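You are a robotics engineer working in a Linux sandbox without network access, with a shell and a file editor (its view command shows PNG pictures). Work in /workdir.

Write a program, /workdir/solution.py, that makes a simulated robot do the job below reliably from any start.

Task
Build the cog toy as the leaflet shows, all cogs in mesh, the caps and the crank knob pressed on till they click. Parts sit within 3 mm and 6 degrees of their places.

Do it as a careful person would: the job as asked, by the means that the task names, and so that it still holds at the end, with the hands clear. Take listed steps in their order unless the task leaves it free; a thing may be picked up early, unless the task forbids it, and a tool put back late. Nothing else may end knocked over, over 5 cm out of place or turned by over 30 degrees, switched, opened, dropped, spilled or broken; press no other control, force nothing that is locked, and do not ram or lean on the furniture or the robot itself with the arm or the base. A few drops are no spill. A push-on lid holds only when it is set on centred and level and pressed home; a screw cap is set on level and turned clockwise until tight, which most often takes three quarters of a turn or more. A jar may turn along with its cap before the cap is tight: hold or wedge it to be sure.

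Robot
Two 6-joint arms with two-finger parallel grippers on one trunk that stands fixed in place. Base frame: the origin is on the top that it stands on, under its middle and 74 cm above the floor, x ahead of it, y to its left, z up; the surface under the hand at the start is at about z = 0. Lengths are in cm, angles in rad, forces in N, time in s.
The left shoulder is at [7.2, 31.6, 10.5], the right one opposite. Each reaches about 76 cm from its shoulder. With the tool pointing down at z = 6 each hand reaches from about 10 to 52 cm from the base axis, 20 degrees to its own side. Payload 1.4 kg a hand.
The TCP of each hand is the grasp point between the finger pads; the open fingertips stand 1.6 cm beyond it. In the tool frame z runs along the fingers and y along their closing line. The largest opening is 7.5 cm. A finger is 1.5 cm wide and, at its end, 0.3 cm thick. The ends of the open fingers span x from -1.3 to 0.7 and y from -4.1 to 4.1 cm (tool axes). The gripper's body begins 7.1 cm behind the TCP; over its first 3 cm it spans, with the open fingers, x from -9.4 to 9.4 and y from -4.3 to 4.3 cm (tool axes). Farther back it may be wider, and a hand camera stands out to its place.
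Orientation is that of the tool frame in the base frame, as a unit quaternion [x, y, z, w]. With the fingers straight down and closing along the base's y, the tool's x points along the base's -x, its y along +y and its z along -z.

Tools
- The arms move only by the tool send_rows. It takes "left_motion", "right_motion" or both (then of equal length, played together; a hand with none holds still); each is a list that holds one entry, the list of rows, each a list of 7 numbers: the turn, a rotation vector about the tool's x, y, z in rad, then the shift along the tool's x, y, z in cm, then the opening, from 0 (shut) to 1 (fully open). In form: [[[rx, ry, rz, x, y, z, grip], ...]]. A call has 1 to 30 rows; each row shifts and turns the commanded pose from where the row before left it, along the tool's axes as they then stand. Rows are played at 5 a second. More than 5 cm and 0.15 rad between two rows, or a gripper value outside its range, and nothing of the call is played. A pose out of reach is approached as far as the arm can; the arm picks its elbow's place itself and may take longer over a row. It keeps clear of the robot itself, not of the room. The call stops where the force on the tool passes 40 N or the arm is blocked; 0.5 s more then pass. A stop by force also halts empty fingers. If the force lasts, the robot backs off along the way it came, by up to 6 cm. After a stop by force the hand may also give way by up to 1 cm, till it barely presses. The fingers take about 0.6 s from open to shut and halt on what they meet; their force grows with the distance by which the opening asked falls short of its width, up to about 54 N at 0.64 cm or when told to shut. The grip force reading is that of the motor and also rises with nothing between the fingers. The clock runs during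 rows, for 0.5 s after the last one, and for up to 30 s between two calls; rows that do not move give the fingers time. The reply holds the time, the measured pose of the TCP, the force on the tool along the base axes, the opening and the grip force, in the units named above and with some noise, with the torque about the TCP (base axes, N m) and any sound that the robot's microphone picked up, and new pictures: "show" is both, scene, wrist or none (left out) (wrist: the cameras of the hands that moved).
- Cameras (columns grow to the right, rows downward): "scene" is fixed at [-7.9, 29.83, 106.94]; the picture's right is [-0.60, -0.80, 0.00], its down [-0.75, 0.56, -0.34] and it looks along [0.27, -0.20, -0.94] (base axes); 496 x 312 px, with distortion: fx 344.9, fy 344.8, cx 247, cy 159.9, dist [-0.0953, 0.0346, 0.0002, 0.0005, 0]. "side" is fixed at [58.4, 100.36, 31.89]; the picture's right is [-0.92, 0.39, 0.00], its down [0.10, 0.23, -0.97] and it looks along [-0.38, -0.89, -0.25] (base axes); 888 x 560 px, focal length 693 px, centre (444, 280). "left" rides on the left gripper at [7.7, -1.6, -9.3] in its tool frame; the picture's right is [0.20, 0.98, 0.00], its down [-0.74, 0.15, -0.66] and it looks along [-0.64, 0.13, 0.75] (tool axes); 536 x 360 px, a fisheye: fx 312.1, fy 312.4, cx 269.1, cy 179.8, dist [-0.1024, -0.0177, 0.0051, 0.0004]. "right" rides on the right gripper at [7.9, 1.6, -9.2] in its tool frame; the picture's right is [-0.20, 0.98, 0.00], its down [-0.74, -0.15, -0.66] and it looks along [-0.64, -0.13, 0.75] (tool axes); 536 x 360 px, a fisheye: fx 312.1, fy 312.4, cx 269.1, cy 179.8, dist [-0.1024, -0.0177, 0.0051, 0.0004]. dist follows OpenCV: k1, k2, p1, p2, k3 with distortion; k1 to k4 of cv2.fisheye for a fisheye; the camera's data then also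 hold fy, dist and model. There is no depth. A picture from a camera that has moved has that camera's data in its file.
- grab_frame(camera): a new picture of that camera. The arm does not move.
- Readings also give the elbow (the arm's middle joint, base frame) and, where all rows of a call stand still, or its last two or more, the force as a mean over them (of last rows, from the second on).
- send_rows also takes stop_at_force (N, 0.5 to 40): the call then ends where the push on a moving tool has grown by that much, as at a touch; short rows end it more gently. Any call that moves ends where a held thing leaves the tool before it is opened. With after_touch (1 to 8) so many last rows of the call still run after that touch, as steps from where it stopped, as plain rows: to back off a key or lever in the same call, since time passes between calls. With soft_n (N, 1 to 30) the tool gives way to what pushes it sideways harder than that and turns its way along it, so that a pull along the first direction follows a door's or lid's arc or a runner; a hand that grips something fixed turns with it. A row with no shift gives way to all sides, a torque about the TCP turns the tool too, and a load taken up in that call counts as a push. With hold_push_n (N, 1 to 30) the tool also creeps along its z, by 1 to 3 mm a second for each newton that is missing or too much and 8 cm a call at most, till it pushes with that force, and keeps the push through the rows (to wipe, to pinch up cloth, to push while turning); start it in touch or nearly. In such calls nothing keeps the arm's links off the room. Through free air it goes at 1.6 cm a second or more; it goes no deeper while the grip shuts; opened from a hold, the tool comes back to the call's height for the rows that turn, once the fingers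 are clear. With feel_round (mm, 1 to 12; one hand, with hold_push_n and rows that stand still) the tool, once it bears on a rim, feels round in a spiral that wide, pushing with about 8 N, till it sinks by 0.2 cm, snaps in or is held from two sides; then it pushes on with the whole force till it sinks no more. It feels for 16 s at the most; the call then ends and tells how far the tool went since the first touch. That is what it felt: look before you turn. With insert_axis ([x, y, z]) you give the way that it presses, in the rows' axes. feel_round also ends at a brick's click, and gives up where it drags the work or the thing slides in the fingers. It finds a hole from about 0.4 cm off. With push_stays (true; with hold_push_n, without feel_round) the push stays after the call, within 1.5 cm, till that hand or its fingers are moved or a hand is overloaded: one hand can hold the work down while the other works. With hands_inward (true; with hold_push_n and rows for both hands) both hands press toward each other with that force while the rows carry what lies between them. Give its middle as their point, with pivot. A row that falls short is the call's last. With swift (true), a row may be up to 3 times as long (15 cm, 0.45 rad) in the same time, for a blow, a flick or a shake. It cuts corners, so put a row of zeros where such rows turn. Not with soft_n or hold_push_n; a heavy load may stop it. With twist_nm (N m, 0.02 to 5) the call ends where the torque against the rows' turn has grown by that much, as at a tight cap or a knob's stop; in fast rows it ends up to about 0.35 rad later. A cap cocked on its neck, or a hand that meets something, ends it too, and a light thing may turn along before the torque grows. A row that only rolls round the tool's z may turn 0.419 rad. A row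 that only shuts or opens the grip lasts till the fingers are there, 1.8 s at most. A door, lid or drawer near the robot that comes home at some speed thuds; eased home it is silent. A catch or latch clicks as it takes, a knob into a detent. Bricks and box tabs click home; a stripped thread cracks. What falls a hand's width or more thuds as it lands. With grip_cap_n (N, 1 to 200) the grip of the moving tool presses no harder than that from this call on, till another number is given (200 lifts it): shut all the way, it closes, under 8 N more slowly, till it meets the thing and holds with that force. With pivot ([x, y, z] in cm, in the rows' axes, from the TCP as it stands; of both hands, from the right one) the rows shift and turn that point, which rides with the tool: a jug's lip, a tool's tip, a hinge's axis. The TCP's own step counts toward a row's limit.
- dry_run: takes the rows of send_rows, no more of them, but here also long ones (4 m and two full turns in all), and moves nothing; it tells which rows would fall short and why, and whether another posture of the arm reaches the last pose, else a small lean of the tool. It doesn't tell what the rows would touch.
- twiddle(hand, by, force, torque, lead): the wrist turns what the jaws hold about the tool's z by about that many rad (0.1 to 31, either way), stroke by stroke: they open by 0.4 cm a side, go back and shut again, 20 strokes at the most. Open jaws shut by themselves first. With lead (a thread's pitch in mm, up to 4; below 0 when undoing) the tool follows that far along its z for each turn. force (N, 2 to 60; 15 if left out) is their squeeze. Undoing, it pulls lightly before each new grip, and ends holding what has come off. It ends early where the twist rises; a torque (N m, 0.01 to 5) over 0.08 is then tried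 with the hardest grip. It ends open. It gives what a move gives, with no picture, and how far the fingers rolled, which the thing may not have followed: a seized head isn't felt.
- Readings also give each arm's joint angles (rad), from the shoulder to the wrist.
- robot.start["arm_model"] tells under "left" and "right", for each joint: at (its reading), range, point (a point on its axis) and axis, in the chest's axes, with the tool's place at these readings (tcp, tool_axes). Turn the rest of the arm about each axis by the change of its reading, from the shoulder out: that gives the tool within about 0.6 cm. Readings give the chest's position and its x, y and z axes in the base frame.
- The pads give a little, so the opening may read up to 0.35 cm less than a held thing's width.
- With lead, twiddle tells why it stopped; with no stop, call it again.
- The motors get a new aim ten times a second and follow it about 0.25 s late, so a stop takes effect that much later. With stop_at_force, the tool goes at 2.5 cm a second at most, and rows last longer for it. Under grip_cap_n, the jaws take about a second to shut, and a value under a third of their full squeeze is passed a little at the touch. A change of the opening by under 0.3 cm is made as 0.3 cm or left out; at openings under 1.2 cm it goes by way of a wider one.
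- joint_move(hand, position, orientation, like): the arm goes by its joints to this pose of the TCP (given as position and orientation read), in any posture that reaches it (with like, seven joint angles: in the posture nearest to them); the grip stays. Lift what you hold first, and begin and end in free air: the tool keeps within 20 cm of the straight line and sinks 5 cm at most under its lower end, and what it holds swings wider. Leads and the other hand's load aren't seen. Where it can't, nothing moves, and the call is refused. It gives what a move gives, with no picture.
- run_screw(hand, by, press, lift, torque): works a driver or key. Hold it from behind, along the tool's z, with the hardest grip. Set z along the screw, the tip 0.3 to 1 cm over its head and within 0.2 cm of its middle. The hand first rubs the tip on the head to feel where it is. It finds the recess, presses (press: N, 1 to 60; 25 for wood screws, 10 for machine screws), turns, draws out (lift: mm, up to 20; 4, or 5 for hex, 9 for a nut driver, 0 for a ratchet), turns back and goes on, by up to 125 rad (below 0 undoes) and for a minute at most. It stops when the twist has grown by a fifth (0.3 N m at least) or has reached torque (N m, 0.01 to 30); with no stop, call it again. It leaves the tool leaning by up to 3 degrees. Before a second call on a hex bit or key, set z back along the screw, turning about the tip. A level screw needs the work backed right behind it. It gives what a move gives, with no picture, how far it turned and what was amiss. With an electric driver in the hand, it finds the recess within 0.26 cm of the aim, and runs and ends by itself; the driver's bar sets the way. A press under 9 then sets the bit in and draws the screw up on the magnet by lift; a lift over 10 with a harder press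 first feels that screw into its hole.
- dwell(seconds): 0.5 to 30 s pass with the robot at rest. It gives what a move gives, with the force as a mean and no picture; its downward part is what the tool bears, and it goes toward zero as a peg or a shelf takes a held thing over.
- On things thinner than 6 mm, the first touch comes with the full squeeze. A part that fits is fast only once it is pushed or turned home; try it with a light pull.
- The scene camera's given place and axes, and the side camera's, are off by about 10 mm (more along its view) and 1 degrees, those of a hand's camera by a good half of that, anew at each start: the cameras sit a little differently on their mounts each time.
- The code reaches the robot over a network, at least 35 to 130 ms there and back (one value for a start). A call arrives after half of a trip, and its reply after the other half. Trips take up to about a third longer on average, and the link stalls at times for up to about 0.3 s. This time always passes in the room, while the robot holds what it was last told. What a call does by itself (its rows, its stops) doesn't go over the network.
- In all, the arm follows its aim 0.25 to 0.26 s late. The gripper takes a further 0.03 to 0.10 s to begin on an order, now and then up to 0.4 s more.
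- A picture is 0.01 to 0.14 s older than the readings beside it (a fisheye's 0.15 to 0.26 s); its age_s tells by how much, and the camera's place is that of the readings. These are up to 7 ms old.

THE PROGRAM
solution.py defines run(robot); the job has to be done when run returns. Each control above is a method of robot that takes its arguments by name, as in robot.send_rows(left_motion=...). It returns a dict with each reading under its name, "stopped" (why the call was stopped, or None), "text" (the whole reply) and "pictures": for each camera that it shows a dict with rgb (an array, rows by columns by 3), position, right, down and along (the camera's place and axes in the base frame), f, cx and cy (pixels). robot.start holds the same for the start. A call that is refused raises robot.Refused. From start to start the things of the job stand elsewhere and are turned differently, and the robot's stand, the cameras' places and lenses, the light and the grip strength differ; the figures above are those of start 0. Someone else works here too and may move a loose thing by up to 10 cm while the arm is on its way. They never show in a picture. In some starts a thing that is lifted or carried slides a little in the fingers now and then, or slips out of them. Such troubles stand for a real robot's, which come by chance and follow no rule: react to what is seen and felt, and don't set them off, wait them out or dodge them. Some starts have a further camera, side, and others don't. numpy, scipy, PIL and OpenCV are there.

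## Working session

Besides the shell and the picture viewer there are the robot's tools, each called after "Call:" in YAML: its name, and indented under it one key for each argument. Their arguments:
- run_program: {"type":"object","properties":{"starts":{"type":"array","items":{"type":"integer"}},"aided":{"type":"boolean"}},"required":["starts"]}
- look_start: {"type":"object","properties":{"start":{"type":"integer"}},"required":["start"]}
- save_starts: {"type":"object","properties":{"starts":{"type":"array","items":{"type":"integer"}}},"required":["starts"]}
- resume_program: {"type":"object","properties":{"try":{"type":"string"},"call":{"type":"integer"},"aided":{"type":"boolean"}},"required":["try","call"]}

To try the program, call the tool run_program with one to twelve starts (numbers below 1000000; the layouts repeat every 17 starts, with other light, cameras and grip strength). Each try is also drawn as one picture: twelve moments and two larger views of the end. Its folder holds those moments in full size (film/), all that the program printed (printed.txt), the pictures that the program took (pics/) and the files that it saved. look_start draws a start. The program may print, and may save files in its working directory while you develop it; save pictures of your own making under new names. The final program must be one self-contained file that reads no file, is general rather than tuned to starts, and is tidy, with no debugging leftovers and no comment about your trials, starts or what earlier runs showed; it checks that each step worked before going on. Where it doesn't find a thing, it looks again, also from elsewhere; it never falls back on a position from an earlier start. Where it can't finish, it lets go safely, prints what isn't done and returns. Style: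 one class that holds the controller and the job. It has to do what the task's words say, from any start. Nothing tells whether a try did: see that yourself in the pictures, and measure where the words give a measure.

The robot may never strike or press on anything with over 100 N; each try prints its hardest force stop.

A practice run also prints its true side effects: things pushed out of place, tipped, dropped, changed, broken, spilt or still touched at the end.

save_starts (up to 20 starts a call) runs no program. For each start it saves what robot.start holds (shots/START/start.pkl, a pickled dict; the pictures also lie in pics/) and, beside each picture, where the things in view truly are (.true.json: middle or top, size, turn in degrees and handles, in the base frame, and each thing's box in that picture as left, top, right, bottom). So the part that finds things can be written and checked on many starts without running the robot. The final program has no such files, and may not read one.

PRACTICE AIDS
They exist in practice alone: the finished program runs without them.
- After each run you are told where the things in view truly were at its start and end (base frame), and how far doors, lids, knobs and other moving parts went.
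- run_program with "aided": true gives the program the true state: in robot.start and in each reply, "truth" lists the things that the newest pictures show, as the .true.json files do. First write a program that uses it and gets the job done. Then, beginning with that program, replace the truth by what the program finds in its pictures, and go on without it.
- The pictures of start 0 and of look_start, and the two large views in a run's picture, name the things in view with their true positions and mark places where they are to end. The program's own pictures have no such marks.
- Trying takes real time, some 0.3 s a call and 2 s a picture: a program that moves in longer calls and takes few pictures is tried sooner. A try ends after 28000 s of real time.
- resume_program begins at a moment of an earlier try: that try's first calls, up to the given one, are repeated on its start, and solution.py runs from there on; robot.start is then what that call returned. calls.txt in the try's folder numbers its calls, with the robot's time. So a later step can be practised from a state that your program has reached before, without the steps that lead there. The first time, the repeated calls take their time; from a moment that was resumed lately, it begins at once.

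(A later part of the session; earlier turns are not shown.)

```bash
cd /workdir; ls; ls src dev | head -120; wc -l src/*.py; cp -r src dev/src_v6; cat dev/lg.sh; cat dev/sum.sh
```

```text
dev
pics
runs
shots
solution.py
src
start0
v
dev:
__pycache__
ba.pkl
ba.py
ba2.py
ba3.pkl
ba3.py
base.py
c1.py
cmd.pkl
dl.sh
ed.py
eng.py
harvest.py
hs.py
hv
k1.py
k2.py
k3.py
kin.py
lg.sh
replay.py
resume.json
show.py
src_v0
src_v1
src_v2
src_v3
src_v4
src_v5
st.py
sum.sh
t1.py
t2.pkl
t2.py
t3.py
t_arm.py
t_ball.py
t_ball2.py
t_cal.py
t_cls.py
t_cmd.py
t_cov.py
t_end.py
t_ext.py
t_far.py
t_flip.py
t_g.py
t_h0.py
t_h1.py
t_h2.py
t_h3.py
t_h4.py
t_id.py
t_id2.py
t_inv.py
t_inv2.py
t_k.py
t_k1.py
t_map.py
t_mat.py
t_mc.py
t_mv.py
t_near.py
t_oth.py
t_p2.py
t_p3.py
t_pin.py
t_plan.py
t_pole.py
t_pole2.py
t_press.py
t_s.py
t_s2.py
t_self.py
t_self2.py
t_self3.py
t_self4.py
t_self5.py
t_self6.py
t_sur.py
t_tmp.py
t_v.py
t_w.py
t_x.py
vis0.py

src:
a_base.py
b_ctrl.py
build.sh
c_1look.py
c_2job.py
final.sh
m_dry.py
m_flip.py
m_main.py
m_resume.py
m_stress.py
m_stress2.py
m_stress3.py
z_dev.py
   631 src/a_base.py
   360 src/b_ctrl.py
   434 src/c_1look.py
   583 src/c_2job.py
    26 src/m_dry.py
    38 src/m_flip.py
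     6 src/m_main.py
    17 src/m_resume.py
    32 src/m_stress.py
    37 src/m_stress2.py
    38 src/m_stress3.py
    44 src/z_dev.py
  2246 total
#!/bin/bash
# lg.sh run from to [exclude]
awk -v a=$2 -v b=$3 '$1>=a && $1<=b' /workdir/runs/$1/log.txt | grep -v "${4:-turned}" | sed 's/np.float..//g; s/array//g; s/the commanded pose is now the measured one//; /REPLY {.stops so far/d; s/  */ /g; s/((/(/g' | cut -c1-${5:-200}
#!/bin/bash
# sum.sh runprefix: low starts of travels, weakest fits
cd /workdir/runs; for d in $1_*; do echo -n "$d low:"; awk '$2=="travel" && $NF<-0.1 {printf " %s(%s)", $1, $NF}' $d/log.txt; echo -n " | weak:"; awk '($2=="board"&&$3<.62)||($2=="held"&&$3<.6){printf " %s %s %s,", $1,$2,$3}' $d/log.txt; echo -n " | felt $(grep -c ' felt ' $d/log.txt) search $(grep -c '== search' $d/log.txt) surveys $(grep -c ' survey ' $d/log.txt)"; echo; done
```

```bash
cd /workdir; cat src/c_2job.py
```

```text
    # ------------------------------------------------------------ planning

    @staticmethod
    def rim_grasps(part):
        """Tool poses that would take an upturned cog by three teeth, the hand leaning outward."""
        spec = KINDS[part.kind]
        pitch = 2 * np.pi / spec.teeth
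        yaw, tilt = (each.ravel() for each in np.meshgrid(np.arange(spec.teeth) * pitch, RIM_TILTS))
        out = np.outer(np.where(tilt > 0, -1, 1), (spec.radius * np.cos(pitch) + .2, 0, 0))
        return (part.pose @ flipped(part.kind) @ about('z', yaw) @ pose(out + (spec.height - .85) * UP)
                @ about('y', np.pi - tilt) @ pose(-PAD))

    @staticmethod
    def grasps(part, skew, lean, aside):
        """Tool poses that would take a part where it rests, with the hand so far turned from
        square, leaning sideways and standing aside."""
        spec, frame, count, shifts = KINDS[part.kind], part.pose, 24, [0]
        tips, lowest = spec.tips, .12 + (spec.radius + .2) * abs(np.sin(lean))
        if posture(frame) == 'lying':
            axis = frame[:3, 2]
            across = unit(np.cross(UP, axis))
            frame = pose(middle_of(part.kind, frame) - spec.radius * UP)
            frame[:3, :3] = np.c_[axis, across, np.cross(axis, across)]
            count, tips = 2, 0
            shifts = np.unique(np.array([-1, 0, 1]) * max(0, spec.height / 2 - .85) * (abs(skew) < 1))
        elif posture(frame) == 'inverted':
            frame, tips = frame @ flipped(part.kind), 0
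        elif part.kind == 'yellow cog':
            count = PINION.teeth
        yaw, tilt, shift = (each.ravel() for each in np.meshgrid(
            np.arange(count) * 2 * np.pi / count + skew, TILTS, shifts))
        turn = about('z', yaw) @ about('x', lean) @ about('y', np.pi - tilt)
        height = max(tips, lowest) - apply(turn, FINGER[0] * (1, 0, 1) - PAD)[..., 2].min(-1)
        return frame @ pose(np.c_[shift, 0 * shift, height]) @ turn @ pose((0, aside, 0) - PAD)

    def effort(self, hand, tools, rise, ground, opening, load=None):
        """How awkward it is to move between these poses and so far above them; infinite where
        it can't be done. A hand that already holds a part makes do with smaller margins."""
        least, tight = (1 * DEG, -.4) if hand.held else (3 * DEG, -.1)
        cost = np.full(len(tools), np.inf)
        which = np.flatnonzero(self.leeway(hand, self.angles_for(hand, tools, rounds=0)) > -4 * DEG)
        if len(which):
            low, high = (self.angles_for(hand, raised(tools[which], z), rounds=1) for z in sorted((0, rise)))
            leeway = np.minimum(self.leeway(hand, low), self.leeway(hand, high))
            which, low, high, leeway = (each[leeway > least] for each in (which, low, high, leeway))
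        if len(which):
            ends = np.array([low, high])
            room = self.room(hand, ends, ground, opening, load).min(0) + np.abs(tools[which, 2, 1])
            wide, body = self.room(hand, low, ground, opening + 1.5, load), body_room(hand, ends, opening).min(0)
            joints = (2 * np.exp(-leeway / (4 * DEG)) + low[:, 4] ** 2 + .1 * low[:, 5] ** 2
                      + 4 * np.exp((28 - ends[..., 2].min(0) / DEG) / 6))
            cost[which] = np.where((room > tight) & (body > -1), joints + .5 * (wide < -.1)
                                   + 2 * (room < -.1) + 1.5 * (1.8 - body).clip(0), np.inf)
            for failed in hand.tried:
                apart = np.square(gap(tools[which], failed).reshape(-1, 2, 3)).sum(2)
                cost[which] += np.exp(-apart[:, 0] / 11) * (.5 + 4 * np.exp(-16 * apart[:, 1]))
        return cost

    @staticmethod
    def lift_for(part, ground):
        """How far a part has to go straight up to be free."""
        return max(HOVER, height_at(ground, part.pose[:3, 3]) + 1 - part.pose[2, 3])

    def holds(self, part, ground):
        """The ways to take a part, the best first, for each hand that can. Where the hand can not
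        get squarely over it, the fingers draw it in as they shut; one that lies may also be
        taken by its ends."""
        for hand in self.hands:
            if hand.held is part:
                return [Record(hand=hand, takes=inv(part.in_hand)[None], cost=np.zeros(1),
                               width=hand.opening, openings=[hand.opening])]
        spec, lying = KINDS[part.kind], posture(part.pose) == 'lying'
        spare = (FULL_OPENING - spec.width - .9) / 2
        # Skew, lean and shift aside, and what each costs.
        plain = [(0, 0, 0, 0), (0, 0, spare, 6), (0, 0, -spare, 6)]
        if not spec.teeth:
            plain += [(0, lean, 0, 3 if lying else 8) for lean in (-.26, .26)]
        families = [(spec.width, plain)]
        if lying:
            skews = (-.5, -.3, .3, .5)
            families = [(spec.width, plain + [(skew, 0, 0, 35 * skew ** 2) for skew in skews]),
                        (spec.height, [(np.pi / 2 + skew, 0, 0, 5 * (spec.height < spec.width) + 50 * skew ** 2)
                                       for skew in (0, *skews) if abs(skew) * spec.height < 1.3])]
        by_rim, options = spec.teeth and posture(part.pose) != 'upright', []
        for (width, variants), hand in product([(THREE_TEETH, plain[:1])] if by_rim else families, self.hands):
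            variants = np.array(variants)
            takes = np.array([self.rim_grasps(part) if by_rim else self.grasps(part, *variant[:3])
                              for variant in variants])
            openings = np.minimum(FULL_OPENING, width + 1.6 + 2 * np.abs(variants[:, 2]))
            levelled = raised(takes, max(0, -lowest_of(part.kind, part.pose)))
            cost = (slant(takes) / (30 * DEG)) ** 2 + variants[:, 3:] + [
                self.effort(hand, tools, self.lift_for(part, ground), ground, opening)
                for tools, opening in zip(levelled, openings)]
            which = np.argsort(cost.min(0))[:np.isfinite(cost).any(0).sum()]
            chosen = cost.argmin(0)[which]
            if len(which):
                options.append(Record(hand=hand, takes=inv(part.pose) @ takes[chosen, which],
                                      cost=cost[chosen, which], width=width, openings=openings[chosen]))
        return options

    def plans(self, part, goals, rise, ground, on_board):
        """For each group of goals, the least awkward way for one hand to bring a part there."""
        best = [Record(cost=np.inf) for _ in goals]
        count = 6000 // goals[..., 0, 0].size + 8 if posture(part.pose) == 'upright' else None
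        for option in self.holds(part, ground):
            holds = option.takes[:count]
            if option.hand.held is not part:
                holds = inv(clamped(part.kind, inv(holds)))
            tools = (goals[:, :, None] @ holds).reshape(-1, 4, 4)
            cost = self.effort(option.hand, tools, rise, ground, option.width + 1)
            cost += (slant(tools) / ((16 if on_board else 60) * DEG)) ** 2
            cost[on_board & (slant(tools) > STEEPEST)] = np.inf
            cost = cost.reshape(*goals.shape[:2], -1) + option.cost[:count]
            cost += 12 * np.abs(wrap(slant(goals), np.pi / 2))[..., None]
            for group, table in enumerate(cost):
                goal, hold = np.unravel_index(table.argmin(), table.shape)
                if table.min() < best[group].cost:
                    best[group] = Record(cost=table.min(), hand=option.hand, take=option.takes[hold],
                                         width=option.width, opening=option.openings[hold],
                                         goal=goals[group, goal], on_board=on_board)
        return best

    def seats(self, step):
        """The poses on the board at which a step's part may end, a cog's in mesh with its mate."""
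        spot, teeth = AXLES[step.axle] * (1, 1, 0), KINDS[step.kind].teeth
        fitted = {part.kind: part.seat for part in self.fitted_parts()}
        yaws = np.arange(24) * np.pi / 12
        if step.kind == 'knob':
            spot = apply(fitted['red cog'], np.array([[PIN.offset, 0, 0]]))[0] * (1, 1, 0)
        if step.kind in MATES:
            mate, count = MATES[step.kind]
            line = np.arctan2(*(spot - fitted[mate][:3, 3])[1::-1])
            turned = count * (line - heading(fitted[mate])) - np.pi
            yaws = line + np.pi + (turned + 2 * np.pi * np.arange(teeth)) / teeth
        return pose(spot + step.height * UP, np.outer(yaws, UP))

    @staticmethod
    def span(step):
        """The height of the peg's top over the part's seat, and the height where it is let go."""
        top = PIN.height if step.kind == 'knob' else AXLES[step.axle, 2] - step.height
        return top, max(0., top - KINDS[step.kind].height - .8) if 'spacer' in step.kind else 0.

    def plan_fitting(self, part, step, ground):
        top, end = self.span(step)
        goals = raised(self.board.pose @ self.seats(step), end)
        return self.plans(part, goals[None], top + 1.6 - end, ground, True)[0]

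    def free_spots(self, part, ground):
        """Bare spots on the table, spread out, the roomy ones and those between the arms first."""
        room = cv2.distanceTransform(np.uint8(ground < .3), cv2.DIST_L2, 5) * CELL
        spots = np.dstack([*np.mgrid[9:48:1.5, -48:49:1.5], np.zeros((26, 65))]).reshape(-1, 3)
        spare = height_at(room, spots) - max(KINDS[part.kind].radius, KINDS[part.kind].height / 2)
        reach = np.array([norm(spots - hand.foot, axis=1) for hand in self.hands])
        score = np.minimum(spare, 8) - .4 * (reach.max(0) - 38).clip(0, 12)
        score[(spare < 1.5) | (reach.min(0) < 16) | (reach.min(0) > 46)] = -np.inf
        chosen = []
        while len(chosen) < 20 and np.isfinite(score.max()):
            chosen.append(spots[score.argmax()])
            score[norm(spots - chosen[-1], axis=1) < 8] = -np.inf
        return np.array(chosen).reshape(-1, 3)

    @staticmethod
    def rests(part, spots, how, leaning=True):
        """Poses over each spot from which a part would come to rest in this posture. A cog is
        not left on its edge but so far past it that it falls upright."""
        spec, stage, yaws = KINDS[part.kind], POSTURES.index(how), np.arange(12) * np.pi / 6
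        if spec.teeth and how == 'lying':
            frames = resting(part.kind, spots[:, None] + max(0, 8.6 - 2 * spec.radius) * UP, yaws, 66 * DEG)
            return (frames[:, :, None] @ twins(part.kind)).reshape(len(spots), -1, 4, 4)
        tipping = np.arctan2(spec.radius, spec.height / 2)
        leans = np.array([0, .33, .44] if leaning else [0]) * (np.pi / 2 - tipping if stage else tipping)
        lean, yaw = (each.ravel() for each in np.meshgrid(leans, yaws))
        return resting(part.kind, spots[:, None], yaw, lean + stage * np.pi / 2)

    def route(self, part, step):
        """The next move for a part: onto the board, or to a spot from which it gets on better."""
        ground, held = self.heights(without=part), any(hand.held for hand in self.hands)
        now = POSTURES.index(part.taken if held else posture(part.pose))
        ready = (held or not now) and not part.balked
        best = self.plan_fitting(part, step, ground) if ready else Record(cost=np.inf)
        spots = self.free_spots(part, ground)
        if best.cost < RELAY + 1 or not len(spots):
            return best
        for stage in range(3) if held else range(max(now - 1, 0), now + 1):
            if best.cost < RELAY + 40 * stage:
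                break
            goals = self.rests(part, spots, POSTURES[stage], held or part.odd or stage != now)
            if stage and stage == now:
                goals = goals[:6].reshape(-1, goals.shape[1] // 4, 4, 4)
            for plan in sorted(self.plans(part, goals, HOVER, ground, False), key=lambda plan: plan.cost):
                plan.cost += RELAY + 40 * stage
                if plan.cost >= best.cost:
                    break
                spot = middle_of(part.kind, plan.goal) * (1, 1, 0)
                there = Record(**{**vars(part), 'odd': False, 'pose': resting(
                    part.kind, spot, heading(plan.goal), stage * np.pi / 2)})
                if stage:
                    onward = self.plans(there, self.rests(there, spot[None], POSTURES[stage - 1]),
                                        HOVER, ground, False)[0]
                else:
                    onward = self.plan_fitting(there, step, ground)
                plan.cost += min(onward.cost, 20 + norm(spot - self.board.pose[:3, 3]) / 4)
                best = plan if plan.cost < best.cost else best
        return best

    def choose(self, step):
        """The part for a step and its next move. One that has dropped on the board goes first."""
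        parts = [part for part in self.loose_parts() if part.kind == step.kind]
        doubts = [3 / (1 + part.looks) ** 2 - 3 * (part.in_hand is not None)
                  - 20 * (lowest_of(part.kind, part.pose) > 1) for part in parts]
        direct = [self.plan_fitting(part, step, self.heights(without=part)).cost
                  if posture(part.pose) == 'upright' else np.inf for part in parts]
        far = [norm(part.pose[:3, 3] - self.board.pose[:3, 3]) / 20 for part in parts]
        for index in np.argsort(np.minimum(direct, 6 + np.array(far)) + doubts):
            plan = self.route(parts[index], step)
            if np.isfinite(plan.cost):
                break
        return parts[index], plan

    def plan_raking(self, part):
        """How a fingertip can best get on top of a part, and the way from there to open ground."""
        ground, foot = self.heights(without=part), lowest_of(part.kind, part.pose)
        middle, ways = middle_of(part.kind, part.pose), np.c_[circle(RAKE, 24), np.zeros(24)]
        room = cv2.distanceTransform(np.uint8(ground < foot + .5), cv2.DIST_L2, 5)
        way = ways[height_at(room, np.linspace(middle, middle + ways, 6)).sum(0).argmax()]
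        yaw, tilt = (each.ravel() for each in np.meshgrid(np.arange(24) * np.pi / 12, TILTS))
        top = middle + (middle[2] - foot) * UP - .3 * unit(way)
        tools = pose(top) @ about('z', yaw) @ about('y', np.pi - tilt) @ pose((0, 0, -FINGER[0, 0, 2]))
        costs = np.array([sum(self.effort(hand, raised(each, .3), HOVER, ground, 0)
                              for each in (tools, pose(way) @ tools)) for hand in self.hands]) + 4 * tilt ** 2
        which, best = np.unravel_index(costs.argmin(), costs.shape)
        return Record(cost=costs.min(), hand=self.hands[which], take=inv(part.pose) @ tools[best], way=way)

    # ------------------------------------------------------------ handling

    def measure_loose(self, view, part):
        """Measures a part from close by; tells whether it is about where it was thought to be."""
        before = part.pose
        found = self.fit_part(view, part.kind, before, part.odd, .4)
        self.log('  hover', found and (round(found.support, 2), found.count, gap(found.pose, before), np.sqrt(np.diag(found.spread))[:3]), part.votes[:2])  #dbg
< truncated lines 242-290 >
...part):
            tool = pose(middle_of(part.kind, part.pose) - middle) @ tool
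            self.forget(part)
            self.set_grip(hand, 0)
            self.close_in(hand, tool, (.5,), .2)
            self.glide(hand, raised(tool, -.6), .3)
            self.glide(hand, pose(plan.way) @ self.tool(hand), .3)
            self.let_go(hand, HOVER)

    def measure_held(self, view, part):
        """Measures how a part sits in the fingers. That it has slid or turned there is believed
        only if this fits clearly better."""
        spec, tool = KINDS[part.kind], self.tool(view.hand)
        axes, centre = np.kron(np.eye(2), tool[:3, :3]), pose(spec.height / 2 * UP)
        steady = np.array([.15, .07, .1, .012, .015 + .05 * part.odd, .05 * bool(spec.teeth)])
        slid = [moved(part.pose @ centre, axes @ (x, 0, z, 0, turn, 0)) @ inv(centre)
                for x, z in ((0, 0), (.35, 0), (-.35, 0), (0, .35), (0, .7), (0, -.35))
                for turn in (0, .25, -.25, .5, -.5)]
        starts = [(tool @ part.gripped, 0, ()), (part.pose, 0, ()), (part.pose, 0, (6, 3)),
                  (part.pose, 3, (20, 12, 6, 3))] + [(frame, 1, ()) for frame in slid]
        best, region = Record(score=.45, pose=part.pose), shows(view, spec.colour)
        for frame, slack, coarse in starts:
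            spread = steady + np.array([.1, 0, .1, 0, .05, 0]) * slack
            found = fit(view, self.models[part.kind], frame, axes * spread ** 2 @ axes.T, coarse,
                        (4, 2.5, 1.5, 1.2), region)
            if found:
                change = gap(found.pose @ centre, tool @ part.gripped @ centre) * (1, 1, 1, 2, 2, 1)
                found.score = found.support - (.08 + 3 / found.count) * bool(slack) - .06 * norm(change)
                found.slack = slack  #dbg
                best = found if found.score > best.score else best
        self.log('  held', round(best.score, 2), getattr(best, 'slack', None), getattr(best, 'count', 0), gap(best.pose, part.pose) @ axes)  #dbg
        part.pose, part.in_hand = best.pose, inv(tool) @ best.pose
        return best  #dbg

    def let_go(self, hand, rise, **options):
        """Opens the fingers and goes straight up, once more if the arm was still wound up."""
        hand.held = None
        self.set_grip(hand, hand.opening + 1.1)
        goal = raised(self.tool(hand), rise)
        try:
            self.glide(hand, goal, **options)
            if goal[2, 3] - self.tool(hand)[2, 3] > .7:
                self.glide(hand, goal, **options)
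        except RuntimeError:
            self.back_off()

    def put_down(self, part, plan):
        """Sets a held part on the table, if the picture shows the spot still free."""
        hand = plan.hand
        self.travel(hand, raised(plan.goal, HOVER) @ plan.take, below=HOVER, still=3, show='wrist')
        view = self.look(hand)
        self.measure_held(view, part)
        self.register([view])
        ground, goal = self.heights(), plan.goal @ inv(part.in_hand)
        if not np.isfinite(self.effort(hand, goal[None], HOVER, ground, hand.opening + 1, part)[0]):
            raise RuntimeError(f'there is no room to put the {part.kind} down')
        self.close_in(hand, goal, (.7,), 1)
        self.sink(hand, self.tool(hand)[2, 3] - goal[2, 3] + .2)
        lean = np.round(slant(-plan.goal) / (np.pi / 2)) * np.pi / 2
        part.pose = resting(part.kind, middle_of(part.kind, part.pose) * (1, 1, 0), heading(part.pose), lean)
        part.odd = part.balked = False
        self.let_go(hand, HOVER)
        if KINDS[part.kind].teeth and posture(part.pose) == 'lying':
            self.forget(part)

    def line_up(self, part, step, hand, height, twist):
        """Looks at the held part and the board together, and brings it right over its peg."""
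        view = self.look(hand)
        self.measure_held(view, part)
        board = self.locate_board(view)
        if board is None:
            self.find_board(list(self.views_of(self.board.pose[:3, 3], 3)))
            raise RuntimeError('the board was not where it had been')
        seats = board @ self.seats(step)
        seat = seats[(seats[:, :3, 0] @ part.pose[:3, 0]).argmax()]
        if step.kind in MATES:
            seat = seat @ about('z', twist * 2 * np.pi / KINDS[step.kind].teeth)
        else:
            seat = seat @ about('z', wrap(heading(part.pose) - heading(seat)))
        goal = seat @ inv(part.in_hand)
        end = self.span(step)[1]
        if not np.isfinite(self.effort(hand, raised(goal, end)[None], height - end, self.heights(),
                                       hand.opening + 1)[0]):
            raise RuntimeError(f'the {step.kind} can not be put on as it is held')
        self.close_in(hand, goal, (height + .6, height + .3), .09)
        return seat

    def press_home(self, part, hand, seat, top):
        """Presses a cap or the knob on till it clicks, once it has found its peg."""
        def on_peg():
            return part.pose[2, 3] < seat[2, 3] + top - .6
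        clicks = self.clicks
        self.sink(hand, part.pose[2, 3] - seat[2, 3] + .35)
        if not on_peg():
            self.feel(hand)
            self.log('  felt', gap(part.pose, seat)[:3])  #dbg
        if self.clicks == clicks and on_peg():
            self.press(hand)

    def slide_on(self, part, step, hand, seat, top):
        """Slides a spacer or a cog down its axle; tells whether it got there."""
        def above():
            return part.pose[2, 3] - seat[2, 3]
        if self.sink(hand, above() - top + 1.1) > .65:
            self.feel(hand)
            self.log('  felt', gap(part.pose, seat)[:3])  #dbg
            if above() > top - .6:
                return False
        if step.kind in MATES and above() > .7 and self.sink(hand, above() - .3) > .55:
            return False
        end = self.span(step)[1]
        if above() > end:
            self.sink(hand, above() - end + .1)
        return above() < end + .55

    def bring_home(self, part, step, hand, seat):
        """Takes a part down its peg; tells whether it got there. A click settles that, and a
        spacer or a cog that slips from the fingers on the way may well have."""
        clicks, top = self.clicks, self.span(step)[0]
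        try:
            if step.kind not in PRESSED:
                return self.slide_on(part, step, hand, seat, top)
            self.press_home(part, hand, seat, top)
        except RuntimeError:
            if self.clicks == clicks if step.kind in PRESSED else hand.held:
                raise
            if not hand.held:
                self.parts.append(part)
            return True
        return self.clicks > clicks

    def put_on(self, part, step, plan):
        """Puts a held part on its peg; a click or a picture tells that it sits at its place."""
        hand, top = plan.hand, self.span(step)[0]
        hover = raised(plan.goal, top + 1 - self.span(step)[1]) @ plan.take
        self.travel(hand, raised(hover, .6), below=top + 1.6 - self.span(step)[1], still=1)
        for twist in (0, 0, .25, -.25, .5):
            self.glide(hand, hover, still=2, show='wrist')
            seat = self.line_up(part, step, hand, top, twist)
            hover = raised(seat, top + 1) @ inv(part.in_hand)
            if self.bring_home(part, step, hand, seat):
                break
            self.glide(hand, raised(self.tool(hand), hover[2, 3] + .6 - self.tool(hand)[2, 3]))
        else:
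            part.balked = True
            raise RuntimeError(f'the {step.kind} does not go on')
        part.seat = self.seats(step)[0]
        part.seat = part.seat @ about('z', heading(part.pose) - heading(self.board.pose @ part.seat))
        if step.kind in PRESSED:
            self.let_go(hand, HOVER)
            return
        self.let_go(hand, hover[2, 3] + .6 - self.tool(hand)[2, 3], still=3, show='wrist')
        if not self.sits(self.look(hand), part) and not any(
                self.sits(view, part) for view in self.views_of((self.board.pose @ part.seat)[:3, 3], 3)):
            part.pose, part.seat = self.board.pose @ part.seat, None
            self.forget(part)
            raise RuntimeError(f'the {step.kind} does not sit at its place')

    def sits(self, view, part):
        board = self.locate_board(view)
        found = board is not None and self.fit_seated(view, part, board, .3)
        self.log('  check', found and (round(found.support, 2), found.count, gap(found.pose, board @ part.seat)))  #dbg
        return bool(found) and found.support > .45 and norm(gap(found.pose, board @ part.seat)[:3]) < .3

    # ------------------------------------------------------------ the job

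    def count_loose(self, kind):
        return sum(part.kind == kind for part in self.loose_parts())

    def fell_into_place(self, step, views):
        """Whether a lost spacer or cog has dropped down its own axle; then it counts as put on."""
        seat = self.seats(step)[0]
        seen, shown = self.evidence(step.kind, self.board.pose @ seat, views)
        self.log('  seat', seen, shown)  #dbg
        if step.kind in PRESSED or shown.sum() < .6 * seen.sum() + .1:
            return False
        part = self.add_part(step.kind, self.board.pose @ seat, seat)
        if any(self.sits(views[index], part) for index in np.argsort(-shown)[:3]):
            return True
        self.parts.pop()
        return False

    def search(self, step):
        """Looks for a part of a step's kind where one was last seen, on the board if that is near
        and, if no other is known, over the whole table."""
        def found(views):
            if views and self.fell_into_place(step, views):
                return True
            self.register(views, step.kind)
            return self.count_loose(step.kind) > known
        known, spot = self.count_loose(step.kind), self.last_seen.pop(step.kind, None)
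        board = self.board.pose[:3, 3]
        if spot is not None:
            views = list(self.views_of(spot, 3))
            if found(views) or norm(spot - board) < 20 and found(views + list(self.views_of(board, 4))) or known:
                return
        for hand in sorted(self.hands, key=lambda hand: -self.tool(hand)[1, 3] * hand.side):
            self.park(self.hands[1 - hand.index])
            if found([self.develop(view) for view in self.sweep(hand)]):
                return
        if not found(list(self.views_of(board, 5))):
            raise RuntimeError(f'no {step.kind} is in sight')

    def back_off(self):
        """After a trouble, takes a hand that is down among the things straight up."""
        for hand in self.hands:
            ground = self.heights()
            for _ in range(3):
                room = self.room(hand, hand.angles, ground, hand.opening, hand.held)
                if room > 1 or self.tool(hand)[2, 3] > TRANSIT:
                    break
                try:
                    self.glide(hand, raised(self.tool(hand), 2))
                except RuntimeError:
                    break

    def advance(self, step):
        """Makes one move toward the end of a step."""
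        held = next((hand.held for hand in self.hands if hand.held), None)
        wanted = needed(step.kind, len(self.fitted_parts()))
        if not held and self.count_loose(step.kind) < (wanted if step.kind in self.last_seen else 1):
            self.log('== search', step.kind)  #dbg
            self.search(step)
            return
        part, plan = (held, self.route(held, step)) if held else self.choose(step)
        self.log('==', step.kind, step.axle, 'held' if held else 'free', part and (part.pose[:3, 3], posture(part.pose), round(plan.cost, 1)), *((plan.hand.name, 'board' if plan.on_board else plan.goal[:3, 3], 'open', round(float(plan.opening), 1), 'lean', round(float((part.pose @ plan.take)[2, 1]), 2), 'tilts', round(float(slant(part.pose @ plan.take) / DEG)), round(float(slant(plan.goal @ plan.take) / DEG))) if plan and np.isfinite(plan.cost) else ()))  #dbg
        if not np.isfinite(plan.cost):
            if held:
                raise RuntimeError(f'there is nowhere to put the {step.kind}')
            self.rake(part)
            return
        plan.hand.tried.append((plan.goal if held else part.pose) @ plan.take)
        if not held:
            self.pick(part, plan)
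        elif plan.on_board:
            self.put_on(part, step, plan)
        else:
            self.put_down(part, plan)
        plan.hand.tried.pop()

    def build(self):
        """Works through the leaflet's steps."""
        while len(self.fitted_parts()) < len(STEPS):
            done, began, troubles = len(self.fitted_parts()), self.reply['time'], []
            for hand in self.hands:
                hand.tried = []
            for _ in range(60):
                self.robot.checkpoint(self)  #dbg
                try:
                    self.advance(STEPS[done])
                except (RuntimeError, self.robot.Refused) as trouble:
                    self.log('TROUBLE', trouble)  #dbg
                    troubles.append(str(trouble))
                    self.back_off()
                if len(self.fitted_parts()) > done or self.reply['time'] > began + PATIENCE:
                    break
            if len(self.fitted_parts()) == done:
                raise RuntimeError(troubles[-1] if troubles else 'no move helped')

    def set_aside(self, hand):
        """Sets down what a hand holds: on a bare spot or, failing that, right where it is."""
        part, ground = hand.held, self.heights()
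        spots = self.free_spots(part, ground)
        goals = np.concatenate([self.rests(part, spots, how) for how in POSTURES]).reshape(1, -1, 4, 4)
        for _ in range(5):
            plan = hand.held and self.plans(part, goals, HOVER, ground, False)[0]
            if plan and np.isfinite(plan.cost):
                hand.tried.append(plan.goal @ plan.take)
                with suppress(RuntimeError):
                    self.put_down(part, plan)
        if hand.held:
            self.sink(hand, self.room(hand, hand.angles, ground, hand.opening, part))
            self.let_go(hand, HOVER)

    def finish(self):
        """Leaves both hands empty and out of the way."""
        for hand in sorted(self.hands, key=lambda hand: not hand.held):
            try:
                if hand.held:
                    self.set_aside(hand)
                self.park(hand)
            except (RuntimeError, self.robot.Refused) as trouble:
                print(f'The {hand.name} hand stays where it is, because {trouble}.')

    def run(self):
        try:
            self.get_bearings()
            self.build()
        except (RuntimeError, self.robot.Refused) as trouble:
            missing = [f'{step.kind} at axle {step.axle + 1}' for step in STEPS[len(self.fitted_parts()):]]
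            print(f'Stopped because {trouble}. Not put on: {", ".join(missing)}.')
        else:
            print('The cog toy is built.')
        self.finish()
```

```bash
cd /workdir; sed -n 236,300p src/c_2job.py; grep -c "== rake" runs/029_*/log.txt; grep -n "rake" runs/029_*/log.txt | cut -c1-200 | head -30
```

```text
    def measure_loose(self, view, part):
        """Measures a part from close by; tells whether it is about where it was thought to be."""
        before = part.pose
        found = self.fit_part(view, part.kind, before, part.odd, .4)
        self.log('  hover', found and (round(found.support, 2), found.count, gap(found.pose, before), np.sqrt(np.diag(found.spread))[:3]), part.votes[:2])  #dbg
        if not found or found.support < .6:
            self.forget(part)
            self.register([view], part.kind)
            return False
        if norm(gap(found.pose, before)[:2]) > .8:
            part.mark = None
        self.take_sighting(view, part, found)
        seen = inv(view.camera) @ part.pose
        self.calibrate(1, [view])
        part.pose = view.camera @ seen
        return norm(gap(part.pose, before) * (1, 1, 1, 6, 6, 6)) < 1.5

    def pick(self, part, plan):
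        """Takes a part, unless the look from above it calls for another plan."""
        hand, lift = plan.hand, self.lift_for(part, self.heights(without=part))
        self.park(self.hands[1 - hand.index])
        hand.grip = plan.opening / FULL_OPENING
        self.travel(hand, raised(part.pose @ plan.take, lift), below=lift, still=3, show='wrist')
        if not self.measure_loose(self.look(hand), part):
            return
        self.close_in(hand, part.pose @ plan.take, (.9, .1), .2)
        self.set_grip(hand, 0)
        self.log('  gripped', hand.opening)  #dbg
        if not -.5 < hand.opening - plan.width < .35:
            self.set_grip(hand, plan.opening)
            self.forget(part)
            raise RuntimeError(f'the fingers missed the {part.kind}')
        part.in_hand = part.gripped = clamped(part.kind, inv(self.tool(hand)) @ part.pose)
        hand.held, part.taken, part.width, part.mark = part, posture(part.pose), plan.width, None
        start = self.tool(hand)
        self.glide(hand, raised(start, lift))
        if self.tool(hand)[2, 3] < start[2, 3] + lift - 1.5 and self.reply[hand.name + '_force'][2] < -4:
            self.glide(hand, start)
            self.let_go(hand, lift)
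            raise RuntimeError(f'the {part.kind} is stuck')

    def rake(self, part):
        """Draws a part that can not be taken out of its corner, with the fingers shut."""
        plan = self.plan_raking(part)
        self.log('== rake', middle_of(part.kind, part.pose), plan.cost, plan.way, slant(part.pose @ plan.take) / DEG)  #dbg
        if not np.isfinite(plan.cost):
            self.forget(part)
            raise RuntimeError(f'no hand can take the {part.kind}')
        hand, tool, middle = plan.hand, part.pose @ plan.take, middle_of(part.kind, part.pose)
        hand.tried.append(tool)
        hand.grip = .3
        self.park(self.hands[1 - hand.index])
        self.travel(hand, raised(tool, HOVER), below=HOVER, still=3, show='wrist')
        if self.measure_loose(self.look(hand), part):
            tool = pose(middle_of(part.kind, part.pose) - middle) @ tool
            self.forget(part)
            self.set_grip(hand, 0)
            self.close_in(hand, tool, (.5,), .2)
            self.glide(hand, raised(tool, -.6), .3)
            self.glide(hand, pose(plan.way) @ self.tool(hand), .3)
            self.let_go(hand, HOVER)

    def measure_held(self, view, part):
        """Measures how a part sits in the fingers. That it has slid or turned there is believed
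runs/029_start0/log.txt:0
runs/029_start12/log.txt:28
runs/029_start13/log.txt:17
runs/029_start3/log.txt:6
runs/029_start8/log.txt:9
runs/029_start9/log.txt:7
runs/029_start12/log.txt:617:536 == rake [31.44 20.35  3.32] inf [ 2.43 -0.65  0.  ] 24.999999999999975
runs/029_start12/log.txt:629:543 == rake [31.35 20.19  2.72] inf [ 2.43 -0.65  0.  ] 24.999999999999975
runs/029_start12/log.txt:641:549 == rake [31.42 20.19  2.7 ] inf [2.51 0.   0.  ] 24.999999999999975
runs/029_start12/log.txt:653:555 == rake [31.35 20.18  2.72] inf [ 2.43 -0.65  0.  ] 24.999999999999943
runs/029_start12/log.txt:665:561 == rake [31.45 20.21  2.71] inf [ 2.43 -0.65  0.  ] 24.999999999999943
runs/029_start12/log.txt:677:567 == rake [31.41 20.21  2.7 ] inf [2.51 0.   0.  ] 24.999999999999943
runs/029_start12/log.txt:689:573 == rake [31.33 20.14  2.73] inf [ 2.43 -0.65  0.  ] 24.999999999999957
runs/029_start12/log.txt:701:579 == rake [31.44 20.25  2.71] inf [ 2.43 -0.65  0.  ] 24.999999999999975
runs/029_start12/log.txt:713:585 == rake [31.31 20.15  2.72] inf [ 2.43 -0.65  0.  ] 24.999999999999957
runs/029_start12/log.txt:725:591 == rake [31.12 20.4   3.01] inf [ 2.43 -0.65  0.  ] 24.999999999999975
runs/029_start12/log.txt:737:597 == rake [31.13 20.4   3.  ] inf [ 2.43 -0.65  0.  ] 24.999999999999943
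runs/029_start12/log.txt:749:603 == rake [31.41 20.24  2.71] inf [2.51 0.   0.  ] 24.999999999999943
runs/029_start12/log.txt:761:609 == rake [31.15 20.48  3.01] inf [ 2.43 -0.65  0.  ] 24.999999999999943
runs/029_start12/log.txt:773:615 == rake [31.41 20.22  2.71] inf [2.51 0.   0.  ] 24.999999999999957
runs/029_start12/log.txt:785:621 == rake [31.07 20.46  3.  ] inf [ 2.43 -0.65  0.  ] 24.999999999999957
runs/029_start12/log.txt:797:627 == rake [31.31 20.14  2.72] inf [ 2.43 -0.65  0.  ] 24.999999999999975
runs/029_start12/log.txt:809:633 == rake [31.12 20.41  3.  ] inf [ 2.43 -0.65  0.  ] 24.999999999999957
runs/029_start12/log.txt:821:639 == rake [31.45 20.21  2.69] inf [ 2.43 -0.65  0.  ] 24.999999999999943
runs/029_start12/log.txt:833:645 == rake [31.11 20.48  3.01] inf [ 2.43 -0.65  0.  ] 24.999999999999957
runs/029_start12/log.txt:845:651 == rake [31.39 20.18  2.71] inf [2.51 0.   0.  ] 24.999999999999975
runs/029_start12/log.txt:857:657 == rake [31.36 20.2   2.71] inf [ 2.43 -0.65  0.  ] 24.999999999999943
runs/029_start12/log.txt:869:663 == rake [31.52 20.05  2.72] 0.5642256424471895 [2.51 0.   0.  ] 8.537736462515939e-07
runs/029_start12/log.txt:887:681 == rake [32.47 20.08  2.69] 0.6538302755092529 [2.51 0.   0.  ] 0.0
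runs/029_start12/log.txt:926:715 == rake [31.42  8.96  2.97] 0.514958640107778 [1.78 1.78 0.  ] 9.999999999999902
runs/029_start12/log.txt:932:718 == rake [31.69  9.21  2.71] inf [2.17 1.26 0.  ] 24.999999999999957
runs/029_start12/log.txt:944:725 == rake [31.5   9.03  2.97] 0.5353714464350012 [1.78 1.78 0.  ] 20.00000000000001
runs/029_start12/log.txt:1172:998 == rake [32.81  8.4   3.3 ] 0.09530323481480861 [1.78 1.78 0.  ] 0.0
runs/029_start12/log.txt:1353:1241 == rake [30.26 11.73  4.16] 0.44900369170091714 [ 2.17 -1.26  0.  ] 0.0
runs/029_start13/log.txt:495:409 == rake [32.6   4.23  3.01] 0.13847323246374224 [1.78 1.78 0.  ] 9.999999999999902
runs/029_start13/log.txt:513:426 == rake [32.84  5.12  3.  ] 0.502916533485414 [1.26 2.17 0.  ] 20.000000000000046
```

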